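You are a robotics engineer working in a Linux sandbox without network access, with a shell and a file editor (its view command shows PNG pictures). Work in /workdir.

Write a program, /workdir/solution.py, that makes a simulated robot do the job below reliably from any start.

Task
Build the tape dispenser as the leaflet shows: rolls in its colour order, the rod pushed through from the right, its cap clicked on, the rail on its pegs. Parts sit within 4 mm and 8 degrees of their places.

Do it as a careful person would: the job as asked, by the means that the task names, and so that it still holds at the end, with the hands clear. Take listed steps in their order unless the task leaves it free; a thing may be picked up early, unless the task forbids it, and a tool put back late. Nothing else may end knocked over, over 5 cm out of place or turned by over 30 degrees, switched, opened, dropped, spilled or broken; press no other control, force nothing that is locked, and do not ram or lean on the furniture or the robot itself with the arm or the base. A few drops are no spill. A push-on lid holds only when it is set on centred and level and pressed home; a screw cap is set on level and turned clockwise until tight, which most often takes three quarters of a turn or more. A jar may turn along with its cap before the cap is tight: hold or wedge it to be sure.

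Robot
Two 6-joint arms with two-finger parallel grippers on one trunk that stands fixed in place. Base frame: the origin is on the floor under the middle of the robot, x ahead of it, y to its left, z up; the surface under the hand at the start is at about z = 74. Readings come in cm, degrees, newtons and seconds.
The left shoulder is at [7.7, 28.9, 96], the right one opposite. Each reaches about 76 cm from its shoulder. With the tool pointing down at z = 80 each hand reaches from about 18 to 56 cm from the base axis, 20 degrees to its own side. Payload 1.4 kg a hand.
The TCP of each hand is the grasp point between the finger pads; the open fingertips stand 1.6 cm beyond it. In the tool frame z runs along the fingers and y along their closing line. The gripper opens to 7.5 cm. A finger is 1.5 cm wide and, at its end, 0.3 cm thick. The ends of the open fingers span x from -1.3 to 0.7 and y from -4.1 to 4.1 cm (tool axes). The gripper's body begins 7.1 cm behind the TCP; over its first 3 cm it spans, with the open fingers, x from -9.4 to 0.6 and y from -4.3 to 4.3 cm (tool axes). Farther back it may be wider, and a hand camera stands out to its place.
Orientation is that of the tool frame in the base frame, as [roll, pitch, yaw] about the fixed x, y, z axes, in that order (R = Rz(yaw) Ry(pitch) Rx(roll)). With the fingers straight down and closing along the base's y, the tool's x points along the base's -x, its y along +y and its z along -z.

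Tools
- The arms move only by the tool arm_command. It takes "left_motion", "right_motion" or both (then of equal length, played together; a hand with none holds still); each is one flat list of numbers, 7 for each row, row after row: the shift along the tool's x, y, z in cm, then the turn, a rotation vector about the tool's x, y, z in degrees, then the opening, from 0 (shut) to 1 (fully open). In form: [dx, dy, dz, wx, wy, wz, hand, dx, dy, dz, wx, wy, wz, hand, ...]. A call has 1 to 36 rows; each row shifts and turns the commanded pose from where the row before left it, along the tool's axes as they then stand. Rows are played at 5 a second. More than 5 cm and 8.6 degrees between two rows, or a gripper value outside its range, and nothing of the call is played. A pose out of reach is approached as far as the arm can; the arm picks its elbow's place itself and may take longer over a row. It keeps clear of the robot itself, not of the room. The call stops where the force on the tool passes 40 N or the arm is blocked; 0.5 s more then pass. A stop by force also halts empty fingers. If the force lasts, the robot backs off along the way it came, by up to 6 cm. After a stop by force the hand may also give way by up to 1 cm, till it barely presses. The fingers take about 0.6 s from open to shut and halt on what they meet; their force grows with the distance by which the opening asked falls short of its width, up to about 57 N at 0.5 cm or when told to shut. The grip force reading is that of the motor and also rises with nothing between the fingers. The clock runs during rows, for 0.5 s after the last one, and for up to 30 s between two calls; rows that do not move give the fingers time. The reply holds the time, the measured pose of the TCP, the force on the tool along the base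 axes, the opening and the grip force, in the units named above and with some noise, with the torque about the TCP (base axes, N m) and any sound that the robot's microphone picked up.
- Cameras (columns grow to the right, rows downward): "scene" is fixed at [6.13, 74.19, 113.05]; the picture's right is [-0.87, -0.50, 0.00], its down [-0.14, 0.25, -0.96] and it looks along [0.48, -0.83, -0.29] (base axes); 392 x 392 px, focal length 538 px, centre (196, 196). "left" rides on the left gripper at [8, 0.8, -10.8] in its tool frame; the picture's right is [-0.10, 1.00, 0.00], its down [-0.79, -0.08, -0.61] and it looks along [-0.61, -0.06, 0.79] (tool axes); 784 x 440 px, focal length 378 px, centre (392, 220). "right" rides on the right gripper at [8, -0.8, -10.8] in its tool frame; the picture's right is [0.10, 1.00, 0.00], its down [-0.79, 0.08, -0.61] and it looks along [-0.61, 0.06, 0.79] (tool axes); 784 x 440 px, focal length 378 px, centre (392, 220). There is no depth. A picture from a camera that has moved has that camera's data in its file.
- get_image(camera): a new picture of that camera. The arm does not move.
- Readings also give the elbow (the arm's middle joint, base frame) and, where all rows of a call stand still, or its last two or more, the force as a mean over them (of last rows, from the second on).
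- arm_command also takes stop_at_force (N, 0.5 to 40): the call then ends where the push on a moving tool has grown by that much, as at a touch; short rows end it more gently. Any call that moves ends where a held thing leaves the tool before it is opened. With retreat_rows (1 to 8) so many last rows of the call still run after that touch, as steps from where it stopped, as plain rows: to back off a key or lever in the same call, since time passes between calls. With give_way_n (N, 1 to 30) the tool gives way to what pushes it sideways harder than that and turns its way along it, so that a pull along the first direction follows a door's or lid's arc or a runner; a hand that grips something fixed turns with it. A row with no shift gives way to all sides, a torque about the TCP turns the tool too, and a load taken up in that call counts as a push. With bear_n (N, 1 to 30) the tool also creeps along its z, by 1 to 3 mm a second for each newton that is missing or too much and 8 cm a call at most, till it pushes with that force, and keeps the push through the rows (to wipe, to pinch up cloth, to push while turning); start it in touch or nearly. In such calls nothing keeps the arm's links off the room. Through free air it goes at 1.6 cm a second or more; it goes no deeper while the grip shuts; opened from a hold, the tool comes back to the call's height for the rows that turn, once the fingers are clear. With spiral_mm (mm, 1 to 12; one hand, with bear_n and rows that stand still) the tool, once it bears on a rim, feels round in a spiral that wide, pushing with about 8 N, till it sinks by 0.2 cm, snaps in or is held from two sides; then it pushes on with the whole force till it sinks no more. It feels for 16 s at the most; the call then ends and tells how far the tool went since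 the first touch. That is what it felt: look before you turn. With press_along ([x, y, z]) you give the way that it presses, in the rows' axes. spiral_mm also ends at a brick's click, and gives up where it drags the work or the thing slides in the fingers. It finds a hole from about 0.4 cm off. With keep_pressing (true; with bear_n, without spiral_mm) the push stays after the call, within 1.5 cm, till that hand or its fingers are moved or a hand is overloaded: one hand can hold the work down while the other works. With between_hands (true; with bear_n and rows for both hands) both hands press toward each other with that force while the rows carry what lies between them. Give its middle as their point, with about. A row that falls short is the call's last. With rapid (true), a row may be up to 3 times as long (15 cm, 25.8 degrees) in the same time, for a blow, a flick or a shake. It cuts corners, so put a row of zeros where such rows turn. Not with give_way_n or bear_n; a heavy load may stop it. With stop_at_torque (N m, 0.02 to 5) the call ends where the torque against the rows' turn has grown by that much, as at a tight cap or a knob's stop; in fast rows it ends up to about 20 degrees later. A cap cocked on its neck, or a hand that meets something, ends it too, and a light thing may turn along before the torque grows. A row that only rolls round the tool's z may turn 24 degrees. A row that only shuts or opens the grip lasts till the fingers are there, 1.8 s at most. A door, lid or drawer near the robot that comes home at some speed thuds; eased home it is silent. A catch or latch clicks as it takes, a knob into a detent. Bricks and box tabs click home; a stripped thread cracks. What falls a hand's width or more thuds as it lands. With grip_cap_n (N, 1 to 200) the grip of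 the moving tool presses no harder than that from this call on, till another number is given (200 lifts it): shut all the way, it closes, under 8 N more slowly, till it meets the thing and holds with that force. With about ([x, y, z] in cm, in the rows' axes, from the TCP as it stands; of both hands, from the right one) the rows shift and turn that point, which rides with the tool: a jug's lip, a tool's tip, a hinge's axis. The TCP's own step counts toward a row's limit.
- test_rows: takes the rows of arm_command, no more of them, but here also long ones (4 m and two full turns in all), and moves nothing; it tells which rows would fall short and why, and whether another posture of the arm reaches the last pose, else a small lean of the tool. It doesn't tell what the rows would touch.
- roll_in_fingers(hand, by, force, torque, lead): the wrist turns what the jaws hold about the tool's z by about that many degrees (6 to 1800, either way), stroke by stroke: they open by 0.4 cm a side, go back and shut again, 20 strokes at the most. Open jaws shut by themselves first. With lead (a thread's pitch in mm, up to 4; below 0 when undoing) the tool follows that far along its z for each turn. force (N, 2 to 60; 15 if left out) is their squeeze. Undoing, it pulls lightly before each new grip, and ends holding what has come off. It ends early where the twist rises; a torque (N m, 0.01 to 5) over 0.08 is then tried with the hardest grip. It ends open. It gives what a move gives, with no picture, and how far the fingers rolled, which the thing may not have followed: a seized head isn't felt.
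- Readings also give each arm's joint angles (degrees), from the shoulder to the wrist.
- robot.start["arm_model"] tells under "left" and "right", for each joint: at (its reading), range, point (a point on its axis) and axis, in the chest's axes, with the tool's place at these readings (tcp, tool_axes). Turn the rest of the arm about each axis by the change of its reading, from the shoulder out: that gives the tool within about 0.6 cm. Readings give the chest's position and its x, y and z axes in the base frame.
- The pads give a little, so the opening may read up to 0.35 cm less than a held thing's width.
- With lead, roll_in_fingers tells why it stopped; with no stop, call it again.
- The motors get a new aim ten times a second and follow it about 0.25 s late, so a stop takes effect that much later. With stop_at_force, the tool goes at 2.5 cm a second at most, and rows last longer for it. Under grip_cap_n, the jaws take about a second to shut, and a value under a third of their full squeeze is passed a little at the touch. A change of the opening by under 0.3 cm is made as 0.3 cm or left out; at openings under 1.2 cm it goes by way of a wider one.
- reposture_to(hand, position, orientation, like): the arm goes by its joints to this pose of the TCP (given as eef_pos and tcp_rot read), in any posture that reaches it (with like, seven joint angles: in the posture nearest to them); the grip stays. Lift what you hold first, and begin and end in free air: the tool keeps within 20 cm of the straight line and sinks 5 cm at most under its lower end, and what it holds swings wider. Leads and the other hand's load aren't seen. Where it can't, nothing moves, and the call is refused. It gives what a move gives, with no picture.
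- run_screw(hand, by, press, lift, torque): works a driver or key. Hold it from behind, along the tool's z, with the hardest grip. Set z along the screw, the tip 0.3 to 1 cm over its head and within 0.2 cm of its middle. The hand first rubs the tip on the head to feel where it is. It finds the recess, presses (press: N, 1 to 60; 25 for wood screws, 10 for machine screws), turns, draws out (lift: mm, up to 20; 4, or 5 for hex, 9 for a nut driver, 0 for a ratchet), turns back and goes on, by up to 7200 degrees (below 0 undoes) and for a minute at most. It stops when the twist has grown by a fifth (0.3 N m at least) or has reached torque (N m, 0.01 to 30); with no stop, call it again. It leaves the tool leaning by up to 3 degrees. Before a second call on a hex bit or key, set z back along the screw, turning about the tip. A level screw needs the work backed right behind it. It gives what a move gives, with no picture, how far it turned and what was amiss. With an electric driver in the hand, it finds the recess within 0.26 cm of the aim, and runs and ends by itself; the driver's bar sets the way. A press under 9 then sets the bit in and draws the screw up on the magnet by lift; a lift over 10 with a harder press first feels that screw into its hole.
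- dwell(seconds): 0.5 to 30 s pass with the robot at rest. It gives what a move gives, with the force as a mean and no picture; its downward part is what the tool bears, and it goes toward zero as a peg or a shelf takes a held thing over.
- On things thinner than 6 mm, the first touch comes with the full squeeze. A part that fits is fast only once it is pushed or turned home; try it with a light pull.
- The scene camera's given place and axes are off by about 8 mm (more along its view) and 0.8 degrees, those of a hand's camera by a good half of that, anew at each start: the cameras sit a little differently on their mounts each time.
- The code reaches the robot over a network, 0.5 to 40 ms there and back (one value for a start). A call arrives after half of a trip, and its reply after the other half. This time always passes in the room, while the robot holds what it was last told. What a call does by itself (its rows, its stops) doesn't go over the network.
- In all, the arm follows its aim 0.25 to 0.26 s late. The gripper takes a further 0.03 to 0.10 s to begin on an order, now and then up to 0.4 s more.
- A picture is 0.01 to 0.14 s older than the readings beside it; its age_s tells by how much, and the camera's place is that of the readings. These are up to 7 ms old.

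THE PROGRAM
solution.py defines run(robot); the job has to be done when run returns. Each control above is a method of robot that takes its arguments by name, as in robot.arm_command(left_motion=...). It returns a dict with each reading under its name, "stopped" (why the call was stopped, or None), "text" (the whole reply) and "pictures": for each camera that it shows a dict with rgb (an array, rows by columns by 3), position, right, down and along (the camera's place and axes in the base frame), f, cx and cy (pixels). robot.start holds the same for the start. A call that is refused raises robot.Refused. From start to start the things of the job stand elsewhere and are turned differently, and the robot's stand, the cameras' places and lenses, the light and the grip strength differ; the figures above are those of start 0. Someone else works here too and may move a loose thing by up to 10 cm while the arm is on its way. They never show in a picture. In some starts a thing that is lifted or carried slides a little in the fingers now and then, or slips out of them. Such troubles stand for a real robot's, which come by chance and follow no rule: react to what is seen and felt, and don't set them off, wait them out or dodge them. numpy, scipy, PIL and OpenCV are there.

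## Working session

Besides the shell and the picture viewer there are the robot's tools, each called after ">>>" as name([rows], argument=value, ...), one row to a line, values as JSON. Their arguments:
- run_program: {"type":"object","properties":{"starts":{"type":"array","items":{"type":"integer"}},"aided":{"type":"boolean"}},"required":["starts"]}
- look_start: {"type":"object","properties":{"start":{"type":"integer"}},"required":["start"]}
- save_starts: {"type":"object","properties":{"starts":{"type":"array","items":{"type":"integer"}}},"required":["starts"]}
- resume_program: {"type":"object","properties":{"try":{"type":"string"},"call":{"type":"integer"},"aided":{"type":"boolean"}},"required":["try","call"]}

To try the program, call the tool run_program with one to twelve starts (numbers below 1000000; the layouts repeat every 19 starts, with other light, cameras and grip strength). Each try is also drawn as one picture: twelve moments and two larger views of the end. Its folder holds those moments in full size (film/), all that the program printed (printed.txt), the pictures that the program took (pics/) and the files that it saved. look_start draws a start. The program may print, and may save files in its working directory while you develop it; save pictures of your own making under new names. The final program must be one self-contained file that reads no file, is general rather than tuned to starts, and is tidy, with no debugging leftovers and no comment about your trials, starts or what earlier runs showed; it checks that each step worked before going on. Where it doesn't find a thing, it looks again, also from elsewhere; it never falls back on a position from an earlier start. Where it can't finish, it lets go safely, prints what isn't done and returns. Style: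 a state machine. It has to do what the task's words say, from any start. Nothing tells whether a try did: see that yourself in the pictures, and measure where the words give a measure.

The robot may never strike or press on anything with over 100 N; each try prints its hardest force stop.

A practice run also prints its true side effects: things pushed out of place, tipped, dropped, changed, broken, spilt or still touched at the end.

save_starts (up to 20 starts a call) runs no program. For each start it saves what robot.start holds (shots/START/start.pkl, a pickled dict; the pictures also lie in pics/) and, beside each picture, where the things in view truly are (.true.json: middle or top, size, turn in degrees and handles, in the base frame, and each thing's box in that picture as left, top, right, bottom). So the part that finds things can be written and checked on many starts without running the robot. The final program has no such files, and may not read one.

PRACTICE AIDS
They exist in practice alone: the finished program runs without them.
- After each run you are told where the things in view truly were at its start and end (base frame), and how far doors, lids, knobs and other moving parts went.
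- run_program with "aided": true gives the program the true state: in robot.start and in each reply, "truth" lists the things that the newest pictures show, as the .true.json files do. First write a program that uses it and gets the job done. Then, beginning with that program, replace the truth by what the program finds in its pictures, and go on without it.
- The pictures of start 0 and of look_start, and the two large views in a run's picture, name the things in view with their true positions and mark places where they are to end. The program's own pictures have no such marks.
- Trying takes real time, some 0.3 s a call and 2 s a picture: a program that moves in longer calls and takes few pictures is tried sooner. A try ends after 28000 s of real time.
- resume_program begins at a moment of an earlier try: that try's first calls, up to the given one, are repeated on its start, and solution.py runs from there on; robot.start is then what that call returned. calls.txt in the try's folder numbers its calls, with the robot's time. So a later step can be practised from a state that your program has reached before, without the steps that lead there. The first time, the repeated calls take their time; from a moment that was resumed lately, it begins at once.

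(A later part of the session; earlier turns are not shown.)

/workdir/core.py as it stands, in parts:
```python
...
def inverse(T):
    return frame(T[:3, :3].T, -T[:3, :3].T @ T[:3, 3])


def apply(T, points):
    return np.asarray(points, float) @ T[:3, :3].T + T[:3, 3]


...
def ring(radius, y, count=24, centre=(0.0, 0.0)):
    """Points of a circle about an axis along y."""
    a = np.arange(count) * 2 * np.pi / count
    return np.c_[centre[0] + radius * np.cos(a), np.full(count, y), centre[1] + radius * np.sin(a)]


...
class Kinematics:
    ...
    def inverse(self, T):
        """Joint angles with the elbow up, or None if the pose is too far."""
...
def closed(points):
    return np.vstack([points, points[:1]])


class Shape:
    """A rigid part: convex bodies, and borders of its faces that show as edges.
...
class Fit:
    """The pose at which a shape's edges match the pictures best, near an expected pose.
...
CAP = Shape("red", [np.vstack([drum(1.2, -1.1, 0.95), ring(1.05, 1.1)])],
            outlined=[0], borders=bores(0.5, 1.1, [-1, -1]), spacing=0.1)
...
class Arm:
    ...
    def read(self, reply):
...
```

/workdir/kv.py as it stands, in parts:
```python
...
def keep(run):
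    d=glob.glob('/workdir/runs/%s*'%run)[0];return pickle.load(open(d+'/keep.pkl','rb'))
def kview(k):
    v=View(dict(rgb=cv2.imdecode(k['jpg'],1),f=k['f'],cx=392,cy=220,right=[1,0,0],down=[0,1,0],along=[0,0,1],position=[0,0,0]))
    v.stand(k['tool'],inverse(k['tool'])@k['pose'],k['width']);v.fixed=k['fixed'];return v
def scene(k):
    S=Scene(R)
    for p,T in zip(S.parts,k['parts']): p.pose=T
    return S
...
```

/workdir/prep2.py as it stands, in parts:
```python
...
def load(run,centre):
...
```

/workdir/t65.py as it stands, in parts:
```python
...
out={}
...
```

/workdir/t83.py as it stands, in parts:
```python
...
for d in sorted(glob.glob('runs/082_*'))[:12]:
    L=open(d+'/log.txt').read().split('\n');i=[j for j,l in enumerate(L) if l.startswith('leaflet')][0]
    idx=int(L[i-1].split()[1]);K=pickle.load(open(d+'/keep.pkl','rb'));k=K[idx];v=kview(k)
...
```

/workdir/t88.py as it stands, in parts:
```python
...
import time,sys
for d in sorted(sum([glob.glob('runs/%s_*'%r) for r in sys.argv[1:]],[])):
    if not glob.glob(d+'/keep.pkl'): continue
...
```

View /workdir/v/a.png

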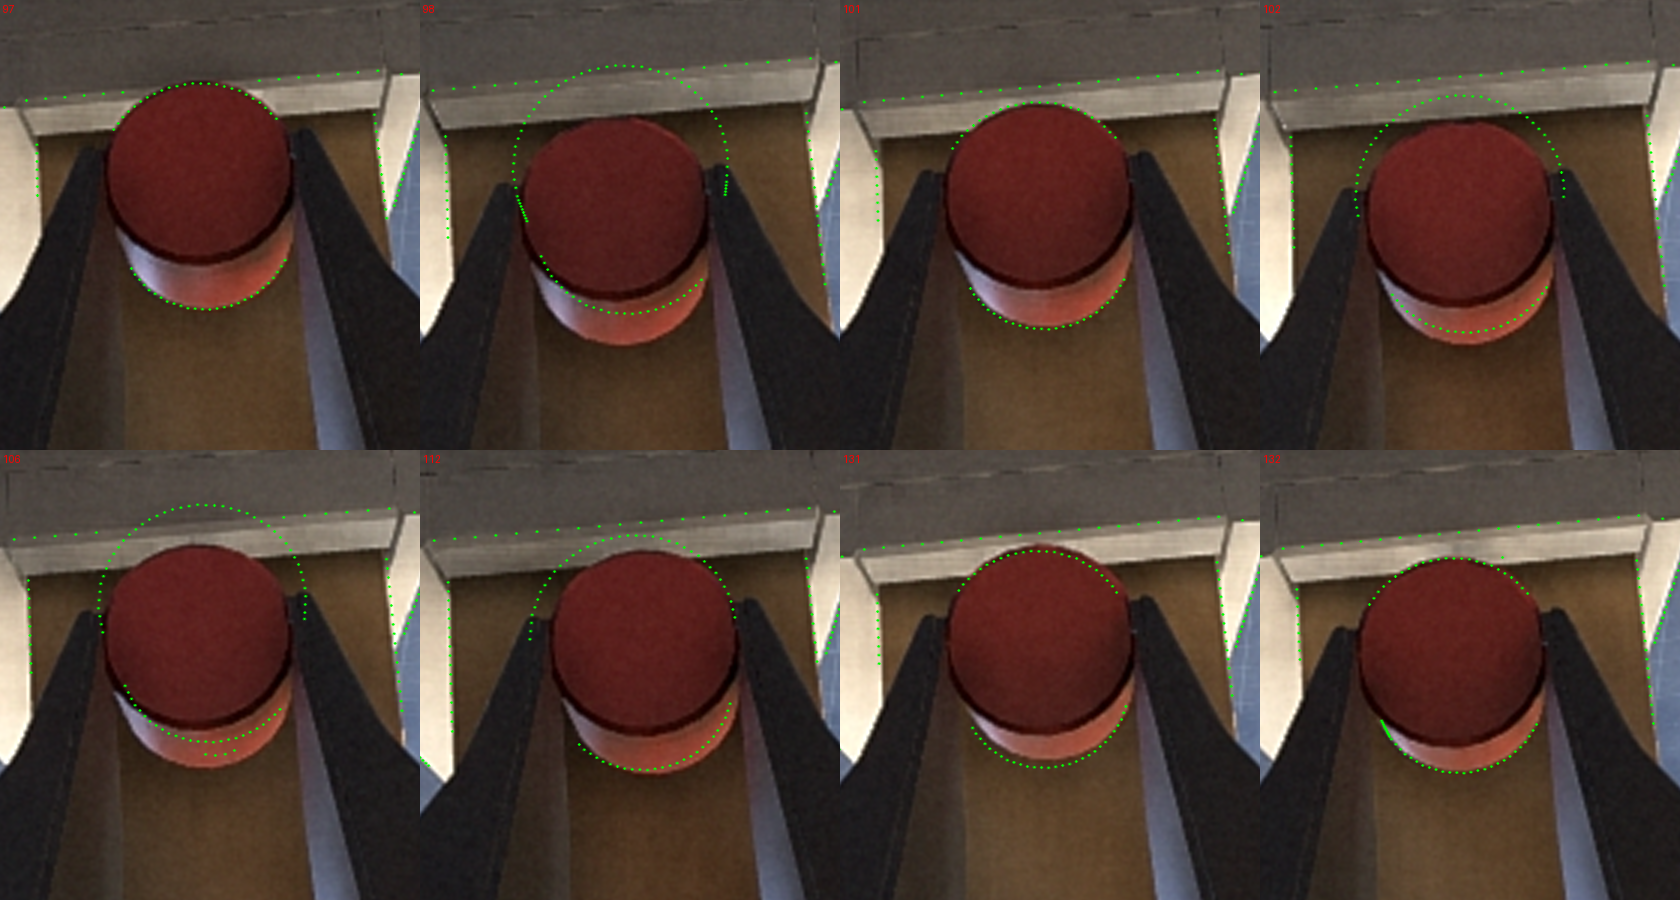

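```bash
cd /workdir && cat > t95.py <<'E'
from kv import *
import re
CAP2=Shape("red",[CAP.points],outlined=[0],borders=[(closed(ring(r,y)[::-1]),Y) for r,y in((1.05,1.1),(1.2,0.95))],spacing=0.1)
for d in sorted(sum([glob.glob('runs/%s_*'%r) for r in sys.argv[1:]],[])):
    if not glob.glob(d+'/keep.pkl'): continue
    L=open(d+'/log.txt').read().split('\n');on=False;K=None;out=[]
    for l in L:
        if l.startswith('=='): on='set_cap' in l
        if on and l.startswith('look') and 'left' in l: i=int(l.split()[1])
        if on and l.startswith('pressed'):
            K=K or pickle.load(open(d+'/keep.pkl','rb'));k=K[i];v=kview(k);S=scene(K[i+1])
            f0=Fit(CAP,S.cap.pose,(.2,.2,.2,1,0,1),[v]);f=Fit(CAP2,f0.pose,(.2,.3,.2,6,0,3),[v])
            B=inverse(S.base.pose);ax=(B@f.pose)[:3,1];dz=(apply(B@f.pose,(0,-1.1,0))-apply(B@S.cap.pose,(0,-1.1,0)))
            out.append('%s p%.0f y%.0f d%.2f,%.2f s%.2f'%('ok' if float(l.split()[6])<.7 else 'MISS',np.degrees(ax[2]),np.degrees(ax[0]),dz[0],dz[2],f.support))
    print(d[-3:],' | '.join(out).replace('0.','.'))
E
timeout 570 python3 t95.py 086 082 078
```

```text
100 ok p0 y0 d-.00,.00 s.78
101 ok p3 y-0 d.01,.09 s.87
102 ok p1 y-0 d.01,.02 s.83
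103 ok p-0 y0 d-.00,.00 s.85
104 ok p2 y0 d.01,.03 s.91
105 ok p1 y-0 d.01,.02 s.86
106 ok p1 y0 d.01,.03 s.90
107 MISS p2 y0 d.01,.02 s.86 | ok p0 y0 d-.00,.01 s.86
108 ok p2 y-0 d.01,.02 s.94
109 ok p0 y-1 d.01,.01 s.84
110 
111 ok p-0 y-0 d.00,.00 s.86
112 MISS p1 y0 d.01,.02 s.90 | ok p1 y-0 d.01,.02 s.93
113 ok p-0 y-0 d-.00,-.00 s.86
114 MISS p1 y-0 d.03,.04 s.82 | ok p2 y-1 d.03,.03 s.83
115 
116 ok p1 y0 d-.00,.03 s.93
117 ok p1 y0 d-.00,.01 s.77
118 MISS p1 y0 d.00,.02 s.90 | ok p1 y-0 d.00,.03 s.91
119 ok p0 y0 d.00,.02 s.81
120 ok p3 y1 d.01,.06 s.93
121 ok p1 y-0 d.01,.02 s.91
122 ok p1 y1 d-.01,.02 s.83
123 ok p0 y-0 d.00,.01 s.76
124 ok p-0 y1 d-.01,.01 s.94
125 ok p0 y1 d-.00,.01 s.88
126 MISS p1 y0 d.00,.02 s.87 | MISS p3 y0 d.00,.02 s.82 | MISS p1 y-0 d.01,.02 s.77 | MISS p1 y-0 d.01,.02 s.83 | MISS p1 y-1 d.01,.01 s.84 | ok p6 y-4 d.15,-.02 s.77
127 ok p1 y-1 d.01,.01 s.93
128 ok p-0 y1 d-.00,.01 s.83
129 ok p1 y0 d.00,.02 s.94
130 ok p-0 y-0 d.00,.00 s.84
131 ok p0 y-0 d.01,.02 s.85
132 ok p0 y-0 d.01,.01 s.88
133 ok p1 y-0 d.01,.02 s.79
134 ok p1 y-0 d.01,.03 s.88
135 ok p-1 y1 d-.01,.00 s.86
```

```bash
cd /workdir; ls; wc -l src/*; cat build.py
```

```text
build.py
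camstat.py
core.py
core_old.py
dbg.py
dims.py
e1.py
ed1.py
ed10.py
ed11.py
ed12.py
ed13.py
ed2.py
ed3.py
ed4.py
ed5.py
ed6.py
ed7.py
ed8.py
ed9.py
fake.py
fin.py
final_065.py
final_try.py
fit1.py
fl.sh
grid.py
kin.py
kv.py
ld.py
lg.sh
lib0.py
lib1.py
lint.py
meas.py
mont.py
ov.py
p11.py
pics
plot.py
prep.py
prep2.py
r1.py
r2.py
runs
shots
slides.py
solution.py
src
src_bak1
src_bak2
src_bak3
src_bak4
src_bak5
src_bak6
src_bak7
src_bak8
start0
t1.py
t10.py
t11.py
t12.py
t13.py
t14.py
t15.py
t16.py
t17.py
t18.py
t19.py
t2.py
t20.py
t21.py
t22.py
t23.py
t24.py
t25.py
t26.py
t27.py
t28.py
t29.py
t3.py
t30.py
t31.py
t32.py
t33.py
t34.py
t35.py
t36.py
t37.py
t38.py
t39.py
t4.py
t40.py
t41.py
t42.py
t43.py
t44.py
t45.py
t46.py
t47.py
t48.py
t49.py
t5.py
t50.py
t51.py
t52.py
t53.py
t54.py
t55.py
t56.py
t57.py
t6.py
t60.py
t61.pkl
t61.py
t62.py
t63.py
t64.py
t65.py
t65a.pkl
t65b.pkl
t66.py
t67.py
t68.py
t69.py
t7.py
t70.py
t71.py
t72.py
t73.py
t74.pkl
t74.py
t75.py
t76.py
t77.py
t78.py
t79.py
t8.py
t80.py
t81.py
t82.py
t83.py
t84.py
t85.py
t86.py
t87.py
t88.py
t89.py
t9.py
t90.py
t91.py
t92.py
t93.py
t94.py
t95.py
v
why.py
x1.py
x10.py
x2.py
x3.py
x4.py
x5.py
x6.py
x7.py
x8.py
x9.py
xboard.py
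xbump.py
xdev.py
xdrop.py
xf.py
xland.py
xrail.py
xrec.py
xs.py
xstop.py
   190 src/a_head.py
   155 src/b_kin.py
   257 src/c_view.py
   173 src/d_fit.py
   135 src/e_parts.py
   333 src/f_arm.py
    86 src/g_find.py
   203 src/h_scene.py
   348 src/i_hands.py
   494 src/j_job.py
  2374 total
"""build.py [extra.py ...] [RUN:CALL]   development build;   build.py final   the tidy one"""
import glob,sys,pickle,base64,re
parts=sorted(glob.glob('/workdir/src/[a-y]_*.py'))
def source(): return ''.join(open(p).read() for p in parts)
if __name__=='__main__':
    s=source()
    open('/workdir/core.py','w').write(s)
    if 'final' in sys.argv:
        s=''.join(l for l in s.splitlines(True) if not l.rstrip().endswith('#dev'))
        open('/workdir/solution.py','w').write(re.sub(r'\n{4,}','\n\n\n',s).rstrip()+'\n');sys.exit()
    extra=''.join('\n\n'+open(f).read() for f in sys.argv[1:] if f.endswith('.py'))
    for a in sys.argv[1:]:
        if ':' in a:
            run,n=a.split(':');C=pickle.load(open(glob.glob('/workdir/runs/%s*'%run)[0]+'/ck.pkl','rb'))
            c=[c for c in C if c['n']==int(n)][-1];print(c['state'],c['time'])
            extra+='\nCKPT=%r\n'%base64.b64encode(pickle.dumps(c))
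    open('/workdir/solution.py','w').write(s.rstrip()+'\n'+extra)
```

```bash
cd /workdir; cat src/j_job*
```

```text
# ---------------------------------------------------------------- the job

# Stations of the left hand, mirrored for the right: distance from the robot, place along the board, yaw and pitch.
BEARINGS = ((26, 26, 0, -5), (27, 34, 0, -5), (27, 18, 10, 0), (32, 38, 0, 0), (30, 42, -20, 0))
SURVEY = ((25, 8, -15, 0), (33, 18, -90, 0), (37, 33, -15, -10), (32, 42, -90, -5), (26, 28, 0, -5))
SEARCH = ((22, 14, -40, -20), (36, 8, 0, -10), (36, 24, -30, -10), (24, 36, 20, -15))
ROD_SHOWN = shift(0, -21, 2) @ ROD_SEAT
SITE_YAW = -5   # spares the right wrist while it holds the rod far out


class Job(Hands):
    """One method for each state."""

    def __init__(self, robot):
        super().__init__(robot)
        self.robot, self.start, self.order = robot, robot.start, None
        self.based = self.homed = self.clicked = self.checked = False
        self.drag, self.faults = 0.0, []
        self.head_grasp = Grasp(0, self.right, pinch((0, -10, -0.4), 90, 40, -12), 2.4, 4.0)
        self.cap_grasp = Grasp(0, self.left, pinch((0, 0.3, -0.4), -90, 45), 2.4, 4.0)

    def get_bearings(self):
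        """Ties both hand cameras to the board."""
        for arm in self.arms:
            arm.find_mount(View(self.start["pictures"][arm.hand]))
        self.lookouts = []
        for arm in self.arms:
            for x, y, yaw, pitch in BEARINGS:
                pose = shift(x, y * arm.side, 99) @ tool_axes(yaw * arm.side, pitch)
                arm.swing(arm.kin.inverse(pose), opening=0 if arm.mount is not None else OPEN)
                view = self.look(arm)
                if view.fixed:
                    self.lookouts.append(view)
                    break
            else:
                raise Trouble("the %s camera does not find the board" % arm.hand)
        return "survey"

    def roaming(self):
        """The arms that hold nothing that is built in, or too long to be swung about."""
        return [arm for arm in self.arms if not arm.load or arm.load.seat is None and arm.load is not self.rod]

    def survey(self):
        """Looks over the whole board with the free hands and finds every part."""
        views, self.lookouts = self.lookouts, []
        for arm in self.roaming():
            self.park(arm)
        for stations, least, margin in ((SURVEY, 0.6, 0), (SEARCH, 0.5, 10)):
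            for arm in self.roaming():
                for x, y, yaw, pitch in stations:
                    point = shift(self.spot(x, 0)[0, 3], y * arm.side, 24 if arm.load else 20)
                    with contextlib.suppress(Trouble):
                        posture = self.nearest(arm, point @ tool_axes(yaw * arm.side, pitch))
                        self.travel(arm, posture, None if arm.load else 0)
                        views += [view for view in [self.look(arm)] if view.fixed]
                self.park(arm)
            self.check_parts(views)
            self.search(views, least, margin)
            if not self.lost():
                break
        else:
            raise Trouble("the %s is not to be seen" % self.lost()[0].name)
        self.racks = self.racks or [(Solid(part.rack), flat(*part.pose[:2, 3], yaw_of(part.pose)))
                                    for part in self.parts if part.rack is not None]

    def read_leaflet(self):
        """Reads the colour order from the leaflet behind the board."""
        stations = (self.right, -14, 30), (self.right, -20, 26), (self.left, -6, 30), (self.left, 10, 34)
        for arm, y, distance in stations:
            self.watch(arm, (24, y, 6), 0, 35, distance, shift())
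            self.order = leaflet_order(self.look(arm))
            self.park(arm)
            if self.order:
                return
        raise Trouble("the leaflet cannot be read")

    def check_parts(self, views):
        """Forgets every loose part that is not where it was, or where it was last meant to sit."""
        for part in self.parts:
            loose = part.seat is None or part is self.cap and not self.clicked
            if loose and all(arm.load is not part for arm in self.arms):
                try:
                    if part.seat is None and part.place is not None and self.base.pose is not None:
                        self.check_seat(part, part.place, views)
                    elif part.pose is not None:
                        self.relocate(part, views)
                except Trouble:
                    part.pose = part.seat = part.place = None
                    self.set_base(self.base.pose)

    def site_cost(self, pose):
        """How ill a place suits the work on the base."""
        x, y, _ = apply(inverse(self.left.cal.robot), pose[:3, 3])
        block = BASE.at(pose)[:1]
        room = clearance(block, self.bodies([self.base, self.rail]), 2.5)
        blocked = clearance(block, RAIL.at(self.rail.pose)) < 2.5
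        awkward = ((x - 32) / 4) ** 2 + ((y - 2.5) / 2.5) ** 2 + ((yaw_of(pose) - SITE_YAW) / 3) ** 2
        return awkward + (2.5 - room) ** 3 + 1.5 * blocked

    def place_base(self):
        """Brings the base square before the robot with its pegs in front; tells whether it is there."""
        sites = [self.spot(x, y, SITE_YAW) for x in range(28, 40) for y in range(0, 9)]
        costs = [self.site_cost(site) for site in sites]
        site = sites[np.argmin(costs)]
        good = self.site_cost(self.base.pose) < min(costs) + 1.2
        block = BASE.at(self.base.pose if good else site)[:1]
        note("site", site[:3, 3], min(costs), self.site_cost(self.base.pose))  #dev
        if clearance(block, RAIL.at(self.rail.pose)) < (1.8 if good else 2.5):
            spots = self.free_spots(self.rail, range(22, 46, 2), range(-30, 40, 4), (0, 180), 3.5)
            goals = [(np.dot(apart(pose, self.rail.pose), (0.03, 0.003)) + 0.1 * max(pose[0, 3] - site[0, 3], 0), pose)
                     for pose in spots if clearance(block, RAIL.at(pose), 4) >= 3.5]
            self.convey(self.rail, self.handles(self.rail), sorted(goals, key=first)[:30], 30)
        elif not good:
            self.convey(self.base, self.handles(self.base), [(0, site)], 200)
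        else:
            self.based = True

    def set_divider(self):
        """Stands the nearest divider in the rightmost free slot."""
        slot = min(y for y in SLOTS if not any(d.seat is not None and abs(d.seat[1, 3] - y) < 1 for d in self.dividers))
        part = min((d for d in self.dividers if d.seat is None), key=lambda d: d.pose[1, 3])
        seat = shift(AXIS_X, slot, AXIS_Z)
        over = shift(z=3.1) @ seat
        grasps = [Grasp(abs(pitch - 20) / 30, self.left, pinch((0, 0, 0.5), -90, pitch), 5.6, 7.0)
                  for pitch in (5, 20)]
        grasps += [Grasp(9, self.left, pinch((0, 0.2, 1), -90, 52), 5.6, 7.2)]   # for one that lies flat
        grasp = self.choose(part, grasps, [self.base.pose @ seat])
        arm = grasp.arm
        self.take(part, grasp, 30, 2.5)
        self.travel(arm, arm.joints(self.base.pose @ shift(z=0.5) @ over @ grasp.tool))
        for aside in (shift(y=y) for y in (0, 0, 0.15, -0.15, 0.28, -0.28)):
            self.poise(arm, lambda: self.base.pose @ aside @ over, box((-2.8, 2.8), (0,), (-3.7, 0)), (0.1, 0.08, 0.3))
            if self.guide(arm, [shift(z=-0.15) @ aside @ seat], 2.5)[2] < 0.7:
                break
            self.guide(arm, [aside @ over], 3)
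        else:
            raise Trouble("the divider does not go into its slot")
        self.let_go(arm, 5)
        self.check_seat(part, seat, [self.look(arm)])

    def set_roll(self):
        """Opens the gap between two loose dividers with a corner of the next roll, and lowers it into its cradle."""
        part, y = next((roll, y) for colour, y in zip(self.order[::-1], CRADLES[::-1]) for roll in self.rolls
                       if roll.name.startswith(colour) and roll.seat is None)

        def cornered(aside, height, tilt):
            return shift(AXIS_X, y + aside, TOP + height) @ spin(X, tilt) @ shift(0, 1.25, 2.2)

        over, low = cornered(-0.45, 0.7, 20), cornered(-1.25, -3.3, 0)
        grasps = [Grasp(abs(pitch - 8) / 30, self.right, pinch((0, 0, 1.35), 0, pitch), 2.5, 4.2)
                  for pitch in (-5, 8, 20, 35)]
        grasp = self.choose(part, grasps, [self.base.pose @ over, self.base.pose @ low])
        arm = grasp.arm
        self.take(part, grasp, 15, 2.5)
        self.travel(arm, arm.joints(self.base.pose @ shift(z=0.7) @ over @ grasp.tool))
        for push in (2.1, 2.4, 2.7):
            self.poise(arm, lambda: self.base.pose @ over, [(0, -1.25, -2.2)], (0.25, 0.15, 0.25))
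            opening = [cornered(-0.45, -0.55, 20), cornered(0.2 - push, -0.55, 20),
                       cornered(-push, -0.55, 0), cornered(-push, -1.3, 0)]
            if self.guide(arm, opening, 2.5)[2] < 0.6 and self.guide(arm, [cornered(-1.25, -2, 0), low], 2.5)[2] < 0.6:
                break
            arm.line(shift(z=TOP + 3.5 - (arm.pose @ arm.hold)[2, 3]) @ arm.pose)
        else:
            raise Trouble("the %s does not go between its dividers" % part.name)
        self.let_go(arm, 3)
        self.check_seat(part, shift(AXIS_X, y, ROLL_Z), [self.look(arm)])

    def row(self):
        """The built-in dividers from right to left."""
        return sorted(self.dividers, key=lambda part: part.place[1, 3])

    def take_rod(self):
        """The left hand holds the rod while the right changes from a grasp that reaches it to one that threads it."""
        if self.left.load is not self.rod:
            grasps = [Grasp((20 - pitch + roll) / 40, self.right, pinch((0, -9.8, -0.5), 90, pitch, roll), 2.4, 4.0)
                      for pitch in (0, 10, 20) for roll in (0, 10)]
            grasp = self.choose(self.rod, grasps, [self.base.pose @ ROD_SHOWN])
            self.take(self.rod, grasp, 200, 3)
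            self.travel(self.right, self.right.joints(self.base.pose @ ROD_SHOWN @ grasp.tool))
            self.sight_load(self.right, [self.look(self.right)])
            self.rod.spread = CARRIED
            self.seize(self.rod, Grasp(0, self.left, pinch((0, 7.5, -0.9), -90, 25), 1.0, 3.5), 200)
        if self.right.load:
            self.let_go(self.right, 3)
        self.seize(self.rod, self.head_grasp, 200)
        self.let_go(self.left, 3)

    def aim_rod(self):
        """Lines the rod up with the holes and feels its tip into the first."""
        arm, divider, before = self.right, self.row()[0], shift(y=-20.6) @ ROD_SEAT
        self.travel(arm, arm.joints(self.base.pose @ shift(0, -1, 0.5) @ before @ inverse(arm.hold)))
        for height in (0, 0.18, -0.18):
            self.watch(self.left, (AXIS_X, -10, AXIS_Z), -10, 20, 22)
            self.poise(arm, lambda: self.base.pose @ shift(divider.seat[0, 3] - AXIS_X, 0, height) @ before,
                       [(0, 10.7, 0), (0, -9.7, 0)], [(0.12, 0.4, 0.12), (0.3, 0.4, 0.3)], 1.5 * Y, self.left)
            tru(self, "poised")  #dev
            if self.drive_rod(-18.5, divider, 4, height=height).short < 0.45:
                break
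            self.guide(arm, [before], 3)
            self.let_go(self.left, 2.8)
        else:
            raise Trouble("the rod misses the first hole")
        self.rod.seat, self.rod.place, self.rod.spread = inverse(self.base.pose) @ self.rod.pose, ROD_SEAT, THREADED

    def steady(self, part):
        """Pinches a built-in divider by its top, which stands it upright."""
        arm = self.left
        grasp = Grasp(0, arm, pinch((0, 0, 2.5), 0, 10), 0.5, 3.0)
        if arm.load is not part:
            if arm.load:
                self.let_go(arm, 2.8)
            self.travel(arm, arm.joints(self.base.pose @ shift(z=2.8) @ part.place @ grasp.tool), grasp.opening)
            self.track_base([self.look(arm)])
            upright = self.base.pose @ part.place
            lean = (apply(part.pose, 4.5 * Z) - apply(upright, 4.5 * Z))[:2]
            self.close_on(part, grasp, upright @ grasp.tool, shift(*lean, 2.8), 200)
            tru(self, "steady")  #dev

    def bear(self, arm, seat, sign=1):
        """A push, or pull, along the rod by the hand that holds its head or its cap."""
        middle = apply(arm.hold, (0, -9.7 if arm.load is self.rod else 0, 0))
        return Push(arm, self.base.pose @ seat @ inverse(arm.hold), middle, -sign * arm.side * self.base.pose[:3, 1])

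    def sight_hands(self):
        """Looks where the base and the held parts have got to."""
        self.track_base([self.look(arm, free=not arm.load) for arm in self.arms])
        for arm in self.arms:
            if arm.load:
                self.check_grip(arm)
        tru(self, "relaxed")  #dev
        note("rod at", difference(self.base.pose @ ROD_SEAT, self.rod.pose) * [1, 1, 1, 57, 57, 57])  #dev

    def drive_rod(self, depth, divider, most, known=0.0, height=-0.05):
        """Moves the rod to so far beyond its seat while the left hand bears down on a divider, and so on the base."""
        self.steady(divider)
        sign = np.sign(depth - self.rod_depth())
        down = self.base.pose[:3, :3] @ unit(np.array([0, -0.3 * sign, -1]))
        weight = Weight(self.left, self.left.pose, self.left.hold[:3, 3], down)
        press = Press(self.bear(self.right, shift(z=height) @ ROD_SEAT, sign), weight, 4)
        press.close(sign * depth, 1.5, most, known)
        self.sight_hands()
        return press

    def rod_depth(self):
        return (inverse(self.base.pose @ ROD_SEAT) @ self.rod.pose)[1, 3]

    def holes_passed(self):
        return int((SLOTS < ROD_SEAT[1, 3] + self.rod_depth() + 9.8).sum())

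    def push_rod(self):
        """Pushes the rod through one more hole. It sits tight, and would lever a loose divider out of its slot."""
        self.hold_end(self.rod)
        passed, row = self.holes_passed(), self.row()
        depth, most = SLOTS[-1 - passed] + 1.7 - 10.7 - ROD_SEAT[1, 3], self.drag + 6 if passed else 26
        for divider in (row[max(passed - 1, 0)], row[passed]):
            press = self.drive_rod(depth, divider, most, self.drag)
            if self.holes_passed() > passed:
                self.drag = self.drag if passed else press.force
                return
            if passed:
                self.drive_rod(depth - 2.8, divider, most)
        raise Trouble("the rod does not go through a hole")

    def home_rod(self):
        """Pushes the rod a little too far, since drawing it back rights the divider that it has dragged over."""
        self.hold_end(self.rod)
        for divider, extra in zip(self.row()[4:], (2, 5)):
            self.drive_rod(0.55, divider, self.drag + extra, self.drag)
            if self.rod_depth() > -0.15:
                break
        else:
            raise Trouble("the rod does not go home")
        for _ in range(2):
            if self.rod_depth() > 0.12:
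                self.right.line(shift(*-(0.1 + self.rod_depth()) * self.base.pose[:3, 1]) @ self.right.pose, free=False)
                self.sight_hands()
        self.let_go(self.right, 3)
        self.let_go(self.left, 3)
        self.homed = True

    def headroom(self, arm, seat):
        """How far short of its seat the load must stop for the fingers to stay off the outer dividers."""
        outer = [body for y in SLOTS[[0, -1]] for body in DIVIDER.at(shift(AXIS_X, y, AXIS_Z))]
        return next(short for short in np.arange(0, 8, 0.1) if short > 7.8 or clearance(
            finger_solids(shift(y=arm.side * short) @ seat @ inverse(arm.hold), arm.width), outer, 0.1) >= 0.1)

    def hold_end(self, part):
        """Takes the built-in rod by its head, or its cap, with the hand leaning away from the dividers."""
        grasp = self.head_grasp if part is self.rod else self.cap_grasp
        arm = grasp.arm
        if arm.load is part and self.headroom(arm, part.place) < 0.45:
            return
        if arm.load:
            self.let_go(arm, 3)
        self.seize(part, grasp, 200 if part is self.rod else 50)

    def rod_end(self):
        """The pose of the cap when it is home on the rod, as the rod lies in the last hole."""
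        x, _, z = self.row()[-1].seat[:3, 3]
        return shift(x, CAP_SEAT[1, 3] + self.rod_depth(), z)

    def set_cap(self):
        """Slides the cap onto the rod's tip."""
        grasps = [Grasp(abs(36 - pitch) / 20, self.left, pinch((0, 0.35, pitch / 100 - 0.5), -90, pitch), 2.4, 4.0)
                  for pitch in (32, 36)]
        grasp = self.choose(self.cap, grasps, [self.base.pose @ CAP_SEAT])
        arm, before = grasp.arm, shift(y=2.4)
        self.hold_end(self.rod)
        self.take(self.cap, grasp, 50, 3)
        self.travel(arm, arm.joints(self.base.pose @ shift(0, 2.5, 0.5) @ before @ self.rod_end() @ grasp.tool))
        for aside in (shift(x, 0, z) for x, z in ((0, 0.1), (0, 0.35), (0, -0.2), (0.3, 0.1), (-0.3, 0.1))):
            self.poise(arm, lambda: self.base.pose @ before @ aside @ self.rod_end(), [(0, -1.1, 0)],
                       (0.08, 0.3, 0.08), -1.5 * Y)
            tru(self, "poised")  #dev
            depth = -max(self.headroom(arm, CAP_SEAT) - 0.5 - self.rod_depth(), 0.2)
            if self.press_cap(aside @ self.rod_end(), depth, 10).short < 0.7:
                break
            self.guide(arm, [before @ self.rod_end()], 3)
        else:
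            raise Trouble("the cap does not slide onto the rod")
        self.cap.seat, self.cap.place, self.cap.spread = inverse(self.base.pose) @ self.cap.pose, CAP_SEAT, CAPPED

    def press_cap(self, seat, depth, most):
        press = Press(self.bear(self.left, seat), self.bear(self.right, shift(y=self.rod_depth()) @ ROD_SEAT))
        press.close(depth, 1.4, most)
        self.clicked = press.snapped
        self.sight_hands()
        return press

    def click_cap(self):
        """Presses cap and head toward each other till the cap is heard to click."""
        self.hold_end(self.rod)
        self.hold_end(self.cap)
        self.press_cap(self.rod_end(), 1.5, 32)
        if not self.clicked:
            raise Trouble("the cap does not click")

    def set_rail(self):
        """Lowers the rail onto its pegs, watched from the side by the other hand."""
        grasps = [Grasp(pitch / 30, arm, pinch((0, -y * arm.side, 0.55), -90 * arm.side, pitch), 1.4, 3.0)
                  for arm in self.arms for pitch, y in ((5, 0.5), (15, 1.25))]
        grasp = self.choose(self.rail, grasps, [self.base.pose @ RAIL_SEAT])
        arm, watcher, over = grasp.arm, self.other(grasp.arm), shift(z=1.9) @ RAIL_SEAT
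        self.take(self.rail, grasp, 40, 2.5)
        self.travel(arm, arm.joints(self.base.pose @ shift(-1.5, 0, 1) @ over @ grasp.tool))
        self.watch(watcher, (PEG_X, PEG_Y * watcher.side, 4), -55 * watcher.side, 35, 25)
        holes = box((0,), (-PEG_Y, PEG_Y), (-1.3,))
        for aside in (shift(x, y) for x, y in ((0, 0), (0, 0), (0, 0.12), (0, -0.12), (0.12, 0), (-0.12, 0))):
            self.poise(arm, lambda: self.base.pose @ aside @ over, holes, (0.08, 0.08, 0.25), watcher=watcher)
            tru(self, "poised")  #dev
            if self.guide(arm, [shift(z=0.1) @ aside @ RAIL_SEAT], 2)[2] < 0.8:
                break
            self.guide(arm, [aside @ over], 3)
        else:
            raise Trouble("the rail misses its pegs")
        tru(self, "down")  #dev
        push = Push(arm, self.base.pose @ RAIL_SEAT @ inverse(arm.hold), arm.hold[:3, 3], -Z)
        for most in (4, 10, 18):
            Press(push).close(0.5, 2, most)
            if push.depth > -0.35:
                break
        else:
            self.guide(arm, [over], 3)
            raise Trouble("the rail does not go down on its pegs")
        self.let_go(arm, 4, 2.0)
        self.check_seat(self.rail, RAIL_SEAT, [self.look(arm), self.look(watcher)])
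        self.checked = False

    def misplaced(self, arm):
        """Measures from above all that is built in, and tells which parts are not seen to sit in their places."""
        self.watch(arm, (-0.3, 0, AXIS_Z), 0, 5, 25)
        views, parts = [self.look(arm)], set()
        self.track_base(views)
        tru(self, "inspect")  #dev
        for part in self.parts:
            if part.seat is not None:
                fit = self.fit_seat(part, views)
                far, angle = apart(self.base.pose @ part.place, fit.pose)
                note("final", part.name, difference(self.base.pose @ part.place, fit.pose) * [1, 1, 1, 57, 57, 57], fit.support, fit.count)  #dev
                if fit.support > 0.5 and part in self.rolls:
                    self.book(part, fit.pose)
                if fit.support < 0.5 or far > 0.4 or angle > 8:
                    parts.add(part)
        return parts

    def askew(self, divider):
        """Whether a divider leans, or has let a roll stray toward it."""
        gap = min(abs(roll.seat[1, 3] - divider.place[1, 3]) for roll in self.rolls)
        return apart(divider.seat, divider.place)[1] > 2.5 or gap < PITCH / 2 - 0.3

    def inspect(self):
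        """Stands leaning dividers upright, which centres the rolls too; what one camera doubts, the other looks at."""
        for arm in self.arms:
            if arm.load:
                self.let_go(arm, 4)
        self.park(self.right)
        untouched, doubtful = self.row(), self.misplaced(self.left)
        while any(map(self.askew, untouched)):
            divider = next(filter(self.askew, untouched))
            untouched.remove(divider)
            self.steady(divider)
            self.let_go(self.left, 2.8)
            doubtful = self.misplaced(self.left)
        self.park(self.left)
        if doubtful:
            doubtful &= self.misplaced(self.right)
            self.park(self.right)
        self.faults = ["the %s is not seen to sit in its place" % part.name for part in self.parts if part in doubtful]
        self.checked = True

    def lift_clear(self, arm):
        if self.height(arm, arm.q) < 10:
            arm.line(shift(z=10.5 - self.height(arm, arm.q)) @ arm.pose)

    def recover(self):
        """Frees the hands of what is lost or built in, but for a rod that needs support, and lifts them clear."""
        for arm in self.arms:
            if arm.load and not self.holds(arm):
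                if arm.load.seat is None and self.other(arm).load is not arm.load:
                    arm.load.pose = None
                arm.load = None
                arm.grip(arm.grasp.opening)
        for arm in self.arms:
            if arm.load and arm.load.seat is not None and (arm.load is not self.rod or self.homed):
                self.let_go(arm, 4)
        if self.left.load and self.left.load is self.right.load:
            self.let_go(self.left, 4)
        for arm in self.roaming():
            self.lift_clear(arm)
        return "survey"

    def give_up(self):
        """Sets down what the hands still carry, and lifts them clear."""
        for arm in self.arms:
            try:
                if arm.load and arm.load.seat is None:
                    self.put_down(arm)
            except (Trouble, self.robot.Refused) as trouble:
                print("put_down: %s" % trouble)
            try:
                if arm.load:
                    self.let_go(arm, 4)
                self.lift_clear(arm)
            except (Trouble, self.robot.Refused) as trouble:
                print("lift_clear: %s" % trouble)

    def next_state(self):
        if not self.order:
            return "read_leaflet"
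        if not self.based:
            return "place_base"
        for state, parts in (("set_divider", self.dividers), ("set_roll", self.rolls)):
            if any(part.seat is None for part in parts):
                return state
        if self.rod.seat is None:
            ready = self.right.load is self.rod and self.right.grasp is self.head_grasp and not self.left.load
            return "aim_rod" if ready else "take_rod"
        if not self.homed:
            return "push_rod" if self.holes_passed() < 5 else "home_rod"
        if self.cap.seat is None:
            return "set_cap"
        if not self.clicked:
            return "click_cap"
        if not self.checked:
            return "inspect"
        return "set_rail" if self.rail.seat is None else None

    def undone(self):
        steps = ["the %s is not built in" % part.name for part in self.parts[1:] if part.seat is None]
        steps += ["the rod is not home"] * (not self.homed) + ["the cap is not clicked on"] * (not self.clicked)
        return list(dict.fromkeys(steps + self.faults))

    def run(self, state="get_bearings"):
        """Goes from state to state till all is done, or till one stage has taken too many tries."""
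        tries = collections.Counter()
        while state:
            checkpoint(self, state)  #dev
            stage = sum(part.seat is not None for part in self.parts)
            tries[stage] += 1
            if tries[stage] > 32 or tries[stage, "troubles"] > 6:
                self.give_up()
                break
            try:
                state = getattr(self, state)() or self.next_state()
            except (Trouble, self.robot.Refused) as trouble:
                note("TROUBLE", state, trouble)  #dev
                print("%s: %s" % (state, trouble))
                tries[stage, "troubles"] += 1
                state = "recover" if state != "get_bearings" else state
        print("Not done: %s." % "; ".join(self.undone()) if self.undone() else "The dispenser is built.")


def run(robot):
    Job(robot).run()
```

```bash
cd /workdir; cat t88.py; python3 build.py xdev.py; time python3 t88.py 086 2>&1 | tail -40
```

```text
from kv import *
import time,sys
for d in sorted(sum([glob.glob('runs/%s_*'%r) for r in sys.argv[1:]],[])):
    if not glob.glob(d+'/keep.pkl'): continue
    K=pickle.load(open(d+'/keep.pkl','rb'));n=[i for i,k in enumerate(K) if k['parts'][0] is not None][0]
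    views=[kview(x) for x in K[:n] if x['fixed']];S=Scene(R);del LOG[:];S.search(views,0.6,0)
    ref=K[n]['parts'];err=[min(apart(p.pose,T)[0] for q,T in zip(S.parts,ref) if q.name==p.name) if p.pose is not None else 9 for p in S.parts]
    sup={l.split('[')[0].split()[1]:l.split()[-2] for l in LOG if l.startswith('found')}
    print(d[-3:],'%.2f'%max(err),sup.get('cap'),sup.get('pink'),sup.get('rod'),S.leaflet[0] is STAND,end=' | ',flush=True)
124 0.02 0.95 0.88 0.92 True | 125 0.00 0.98 0.80 0.94 False | 126 0.00 0.96 0.88 0.93 False | 127 0.01 0.99 0.81 0.92 False | 128 0.02 0.97 0.81 0.95 True | 129 0.02 0.89 0.80 0.95 False | 130 0.01 0.96 0.80 0.93 False | 131 0.00 0.93 0.83 0.97 False | 132 0.01 0.98 0.80 0.95 False | 133 0.06 0.90 0.84 0.92 False | 134 0.01 0.99 0.82 0.93 True | 135 0.01 0.92 0.84 0.96 True | 
real	4m32.905s
user	8m40.592s
sys	0m0.614s
```

```bash
cd /workdir; cat t95.py; python3 t95.py 077 078 082 086 2>&1 | tail -70
```

```text
from kv import *
import re
CAP2=Shape("red",[CAP.points],outlined=[0],borders=[(closed(ring(r,y)[::-1]),Y) for r,y in((1.05,1.1),(1.2,0.95))],spacing=0.1)
for d in sorted(sum([glob.glob('runs/%s_*'%r) for r in sys.argv[1:]],[])):
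    if not glob.glob(d+'/keep.pkl'): continue
    L=open(d+'/log.txt').read().split('\n');on=False;K=None;out=[]
    for l in L:
        if l.startswith('=='): on='set_cap' in l
        if on and l.startswith('look') and 'left' in l: i=int(l.split()[1])
        if on and l.startswith('pressed'):
            K=K or pickle.load(open(d+'/keep.pkl','rb'));k=K[i];v=kview(k);S=scene(K[i+1])
            f0=Fit(CAP,S.cap.pose,(.2,.2,.2,1,0,1),[v]);f=Fit(CAP2,f0.pose,(.2,.3,.2,6,0,3),[v])
            B=inverse(S.base.pose);ax=(B@f.pose)[:3,1];dz=(apply(B@f.pose,(0,-1.1,0))-apply(B@S.cap.pose,(0,-1.1,0)))
            out.append('%s p%.0f y%.0f d%.2f,%.2f s%.2f'%('ok' if float(l.split()[6])<.7 else 'MISS',np.degrees(ax[2]),np.degrees(ax[0]),dz[0],dz[2],f.support))
    print(d[-3:],' | '.join(out).replace('0.','.'))
238 ok p1 y0 d.00,.02 s.92
263 ok p2 y0 d.01,.03 s.94
274 ok p1 y0 d.01,.02 s.78
281 ok p2 y1 d.00,.03 s.89
285 ok p0 y0 d.00,.02 s.90
309 ok p0 y-0 d.00,.03 s.78
314 ok p1 y0 d.00,.02 s.91
333 ok p2 y-0 d.02,.04 s.97
334 MISS p2 y0 d.01,.05 s.89 | ok p2 y0 d.01,.03 s.89
t90 ok p-1 y0 d-.01,-.01 s.82
100 ok p0 y0 d-.00,.00 s.78
101 ok p3 y-0 d.01,.09 s.87
102 ok p1 y-0 d.01,.02 s.83
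103 ok p-0 y0 d-.00,.00 s.85
104 ok p2 y0 d.01,.03 s.91
105 ok p1 y-0 d.01,.02 s.86
106 ok p1 y0 d.01,.03 s.90
107 MISS p2 y0 d.01,.02 s.86 | ok p0 y0 d-.00,.01 s.86
108 ok p2 y-0 d.01,.02 s.94
109 ok p0 y-1 d.01,.01 s.84
110 
111 ok p-0 y-0 d.00,.00 s.86
112 MISS p1 y0 d.01,.02 s.90 | ok p1 y-0 d.01,.02 s.93
113 ok p-0 y-0 d-.00,-.00 s.86
114 MISS p1 y-0 d.03,.04 s.82 | ok p2 y-1 d.03,.03 s.83
115 
116 ok p1 y0 d-.00,.03 s.93
117 ok p1 y0 d-.00,.01 s.77
118 MISS p1 y0 d.00,.02 s.90 | ok p1 y-0 d.00,.03 s.91
119 ok p0 y0 d.00,.02 s.81
120 ok p3 y1 d.01,.06 s.93
121 ok p1 y-0 d.01,.02 s.91
122 ok p1 y1 d-.01,.02 s.83
123 ok p0 y-0 d.00,.01 s.76
124 ok p-0 y1 d-.01,.01 s.94
125 ok p0 y1 d-.00,.01 s.88
126 MISS p1 y0 d.00,.02 s.87 | MISS p3 y0 d.00,.02 s.82 | MISS p1 y-0 d.01,.02 s.77 | MISS p1 y-0 d.01,.02 s.83 | MISS p1 y-1 d.01,.01 s.84 | ok p6 y-4 d.15,-.02 s.77
127 ok p1 y-1 d.01,.01 s.93
128 ok p-0 y1 d-.00,.01 s.83
129 ok p1 y0 d.00,.02 s.94
130 ok p-0 y-0 d.00,.00 s.84
131 ok p0 y-0 d.01,.02 s.85
132 ok p0 y-0 d.01,.01 s.88
133 ok p1 y-0 d.01,.02 s.79
134 ok p1 y-0 d.01,.03 s.88
135 ok p-1 y1 d-.01,.00 s.86
```

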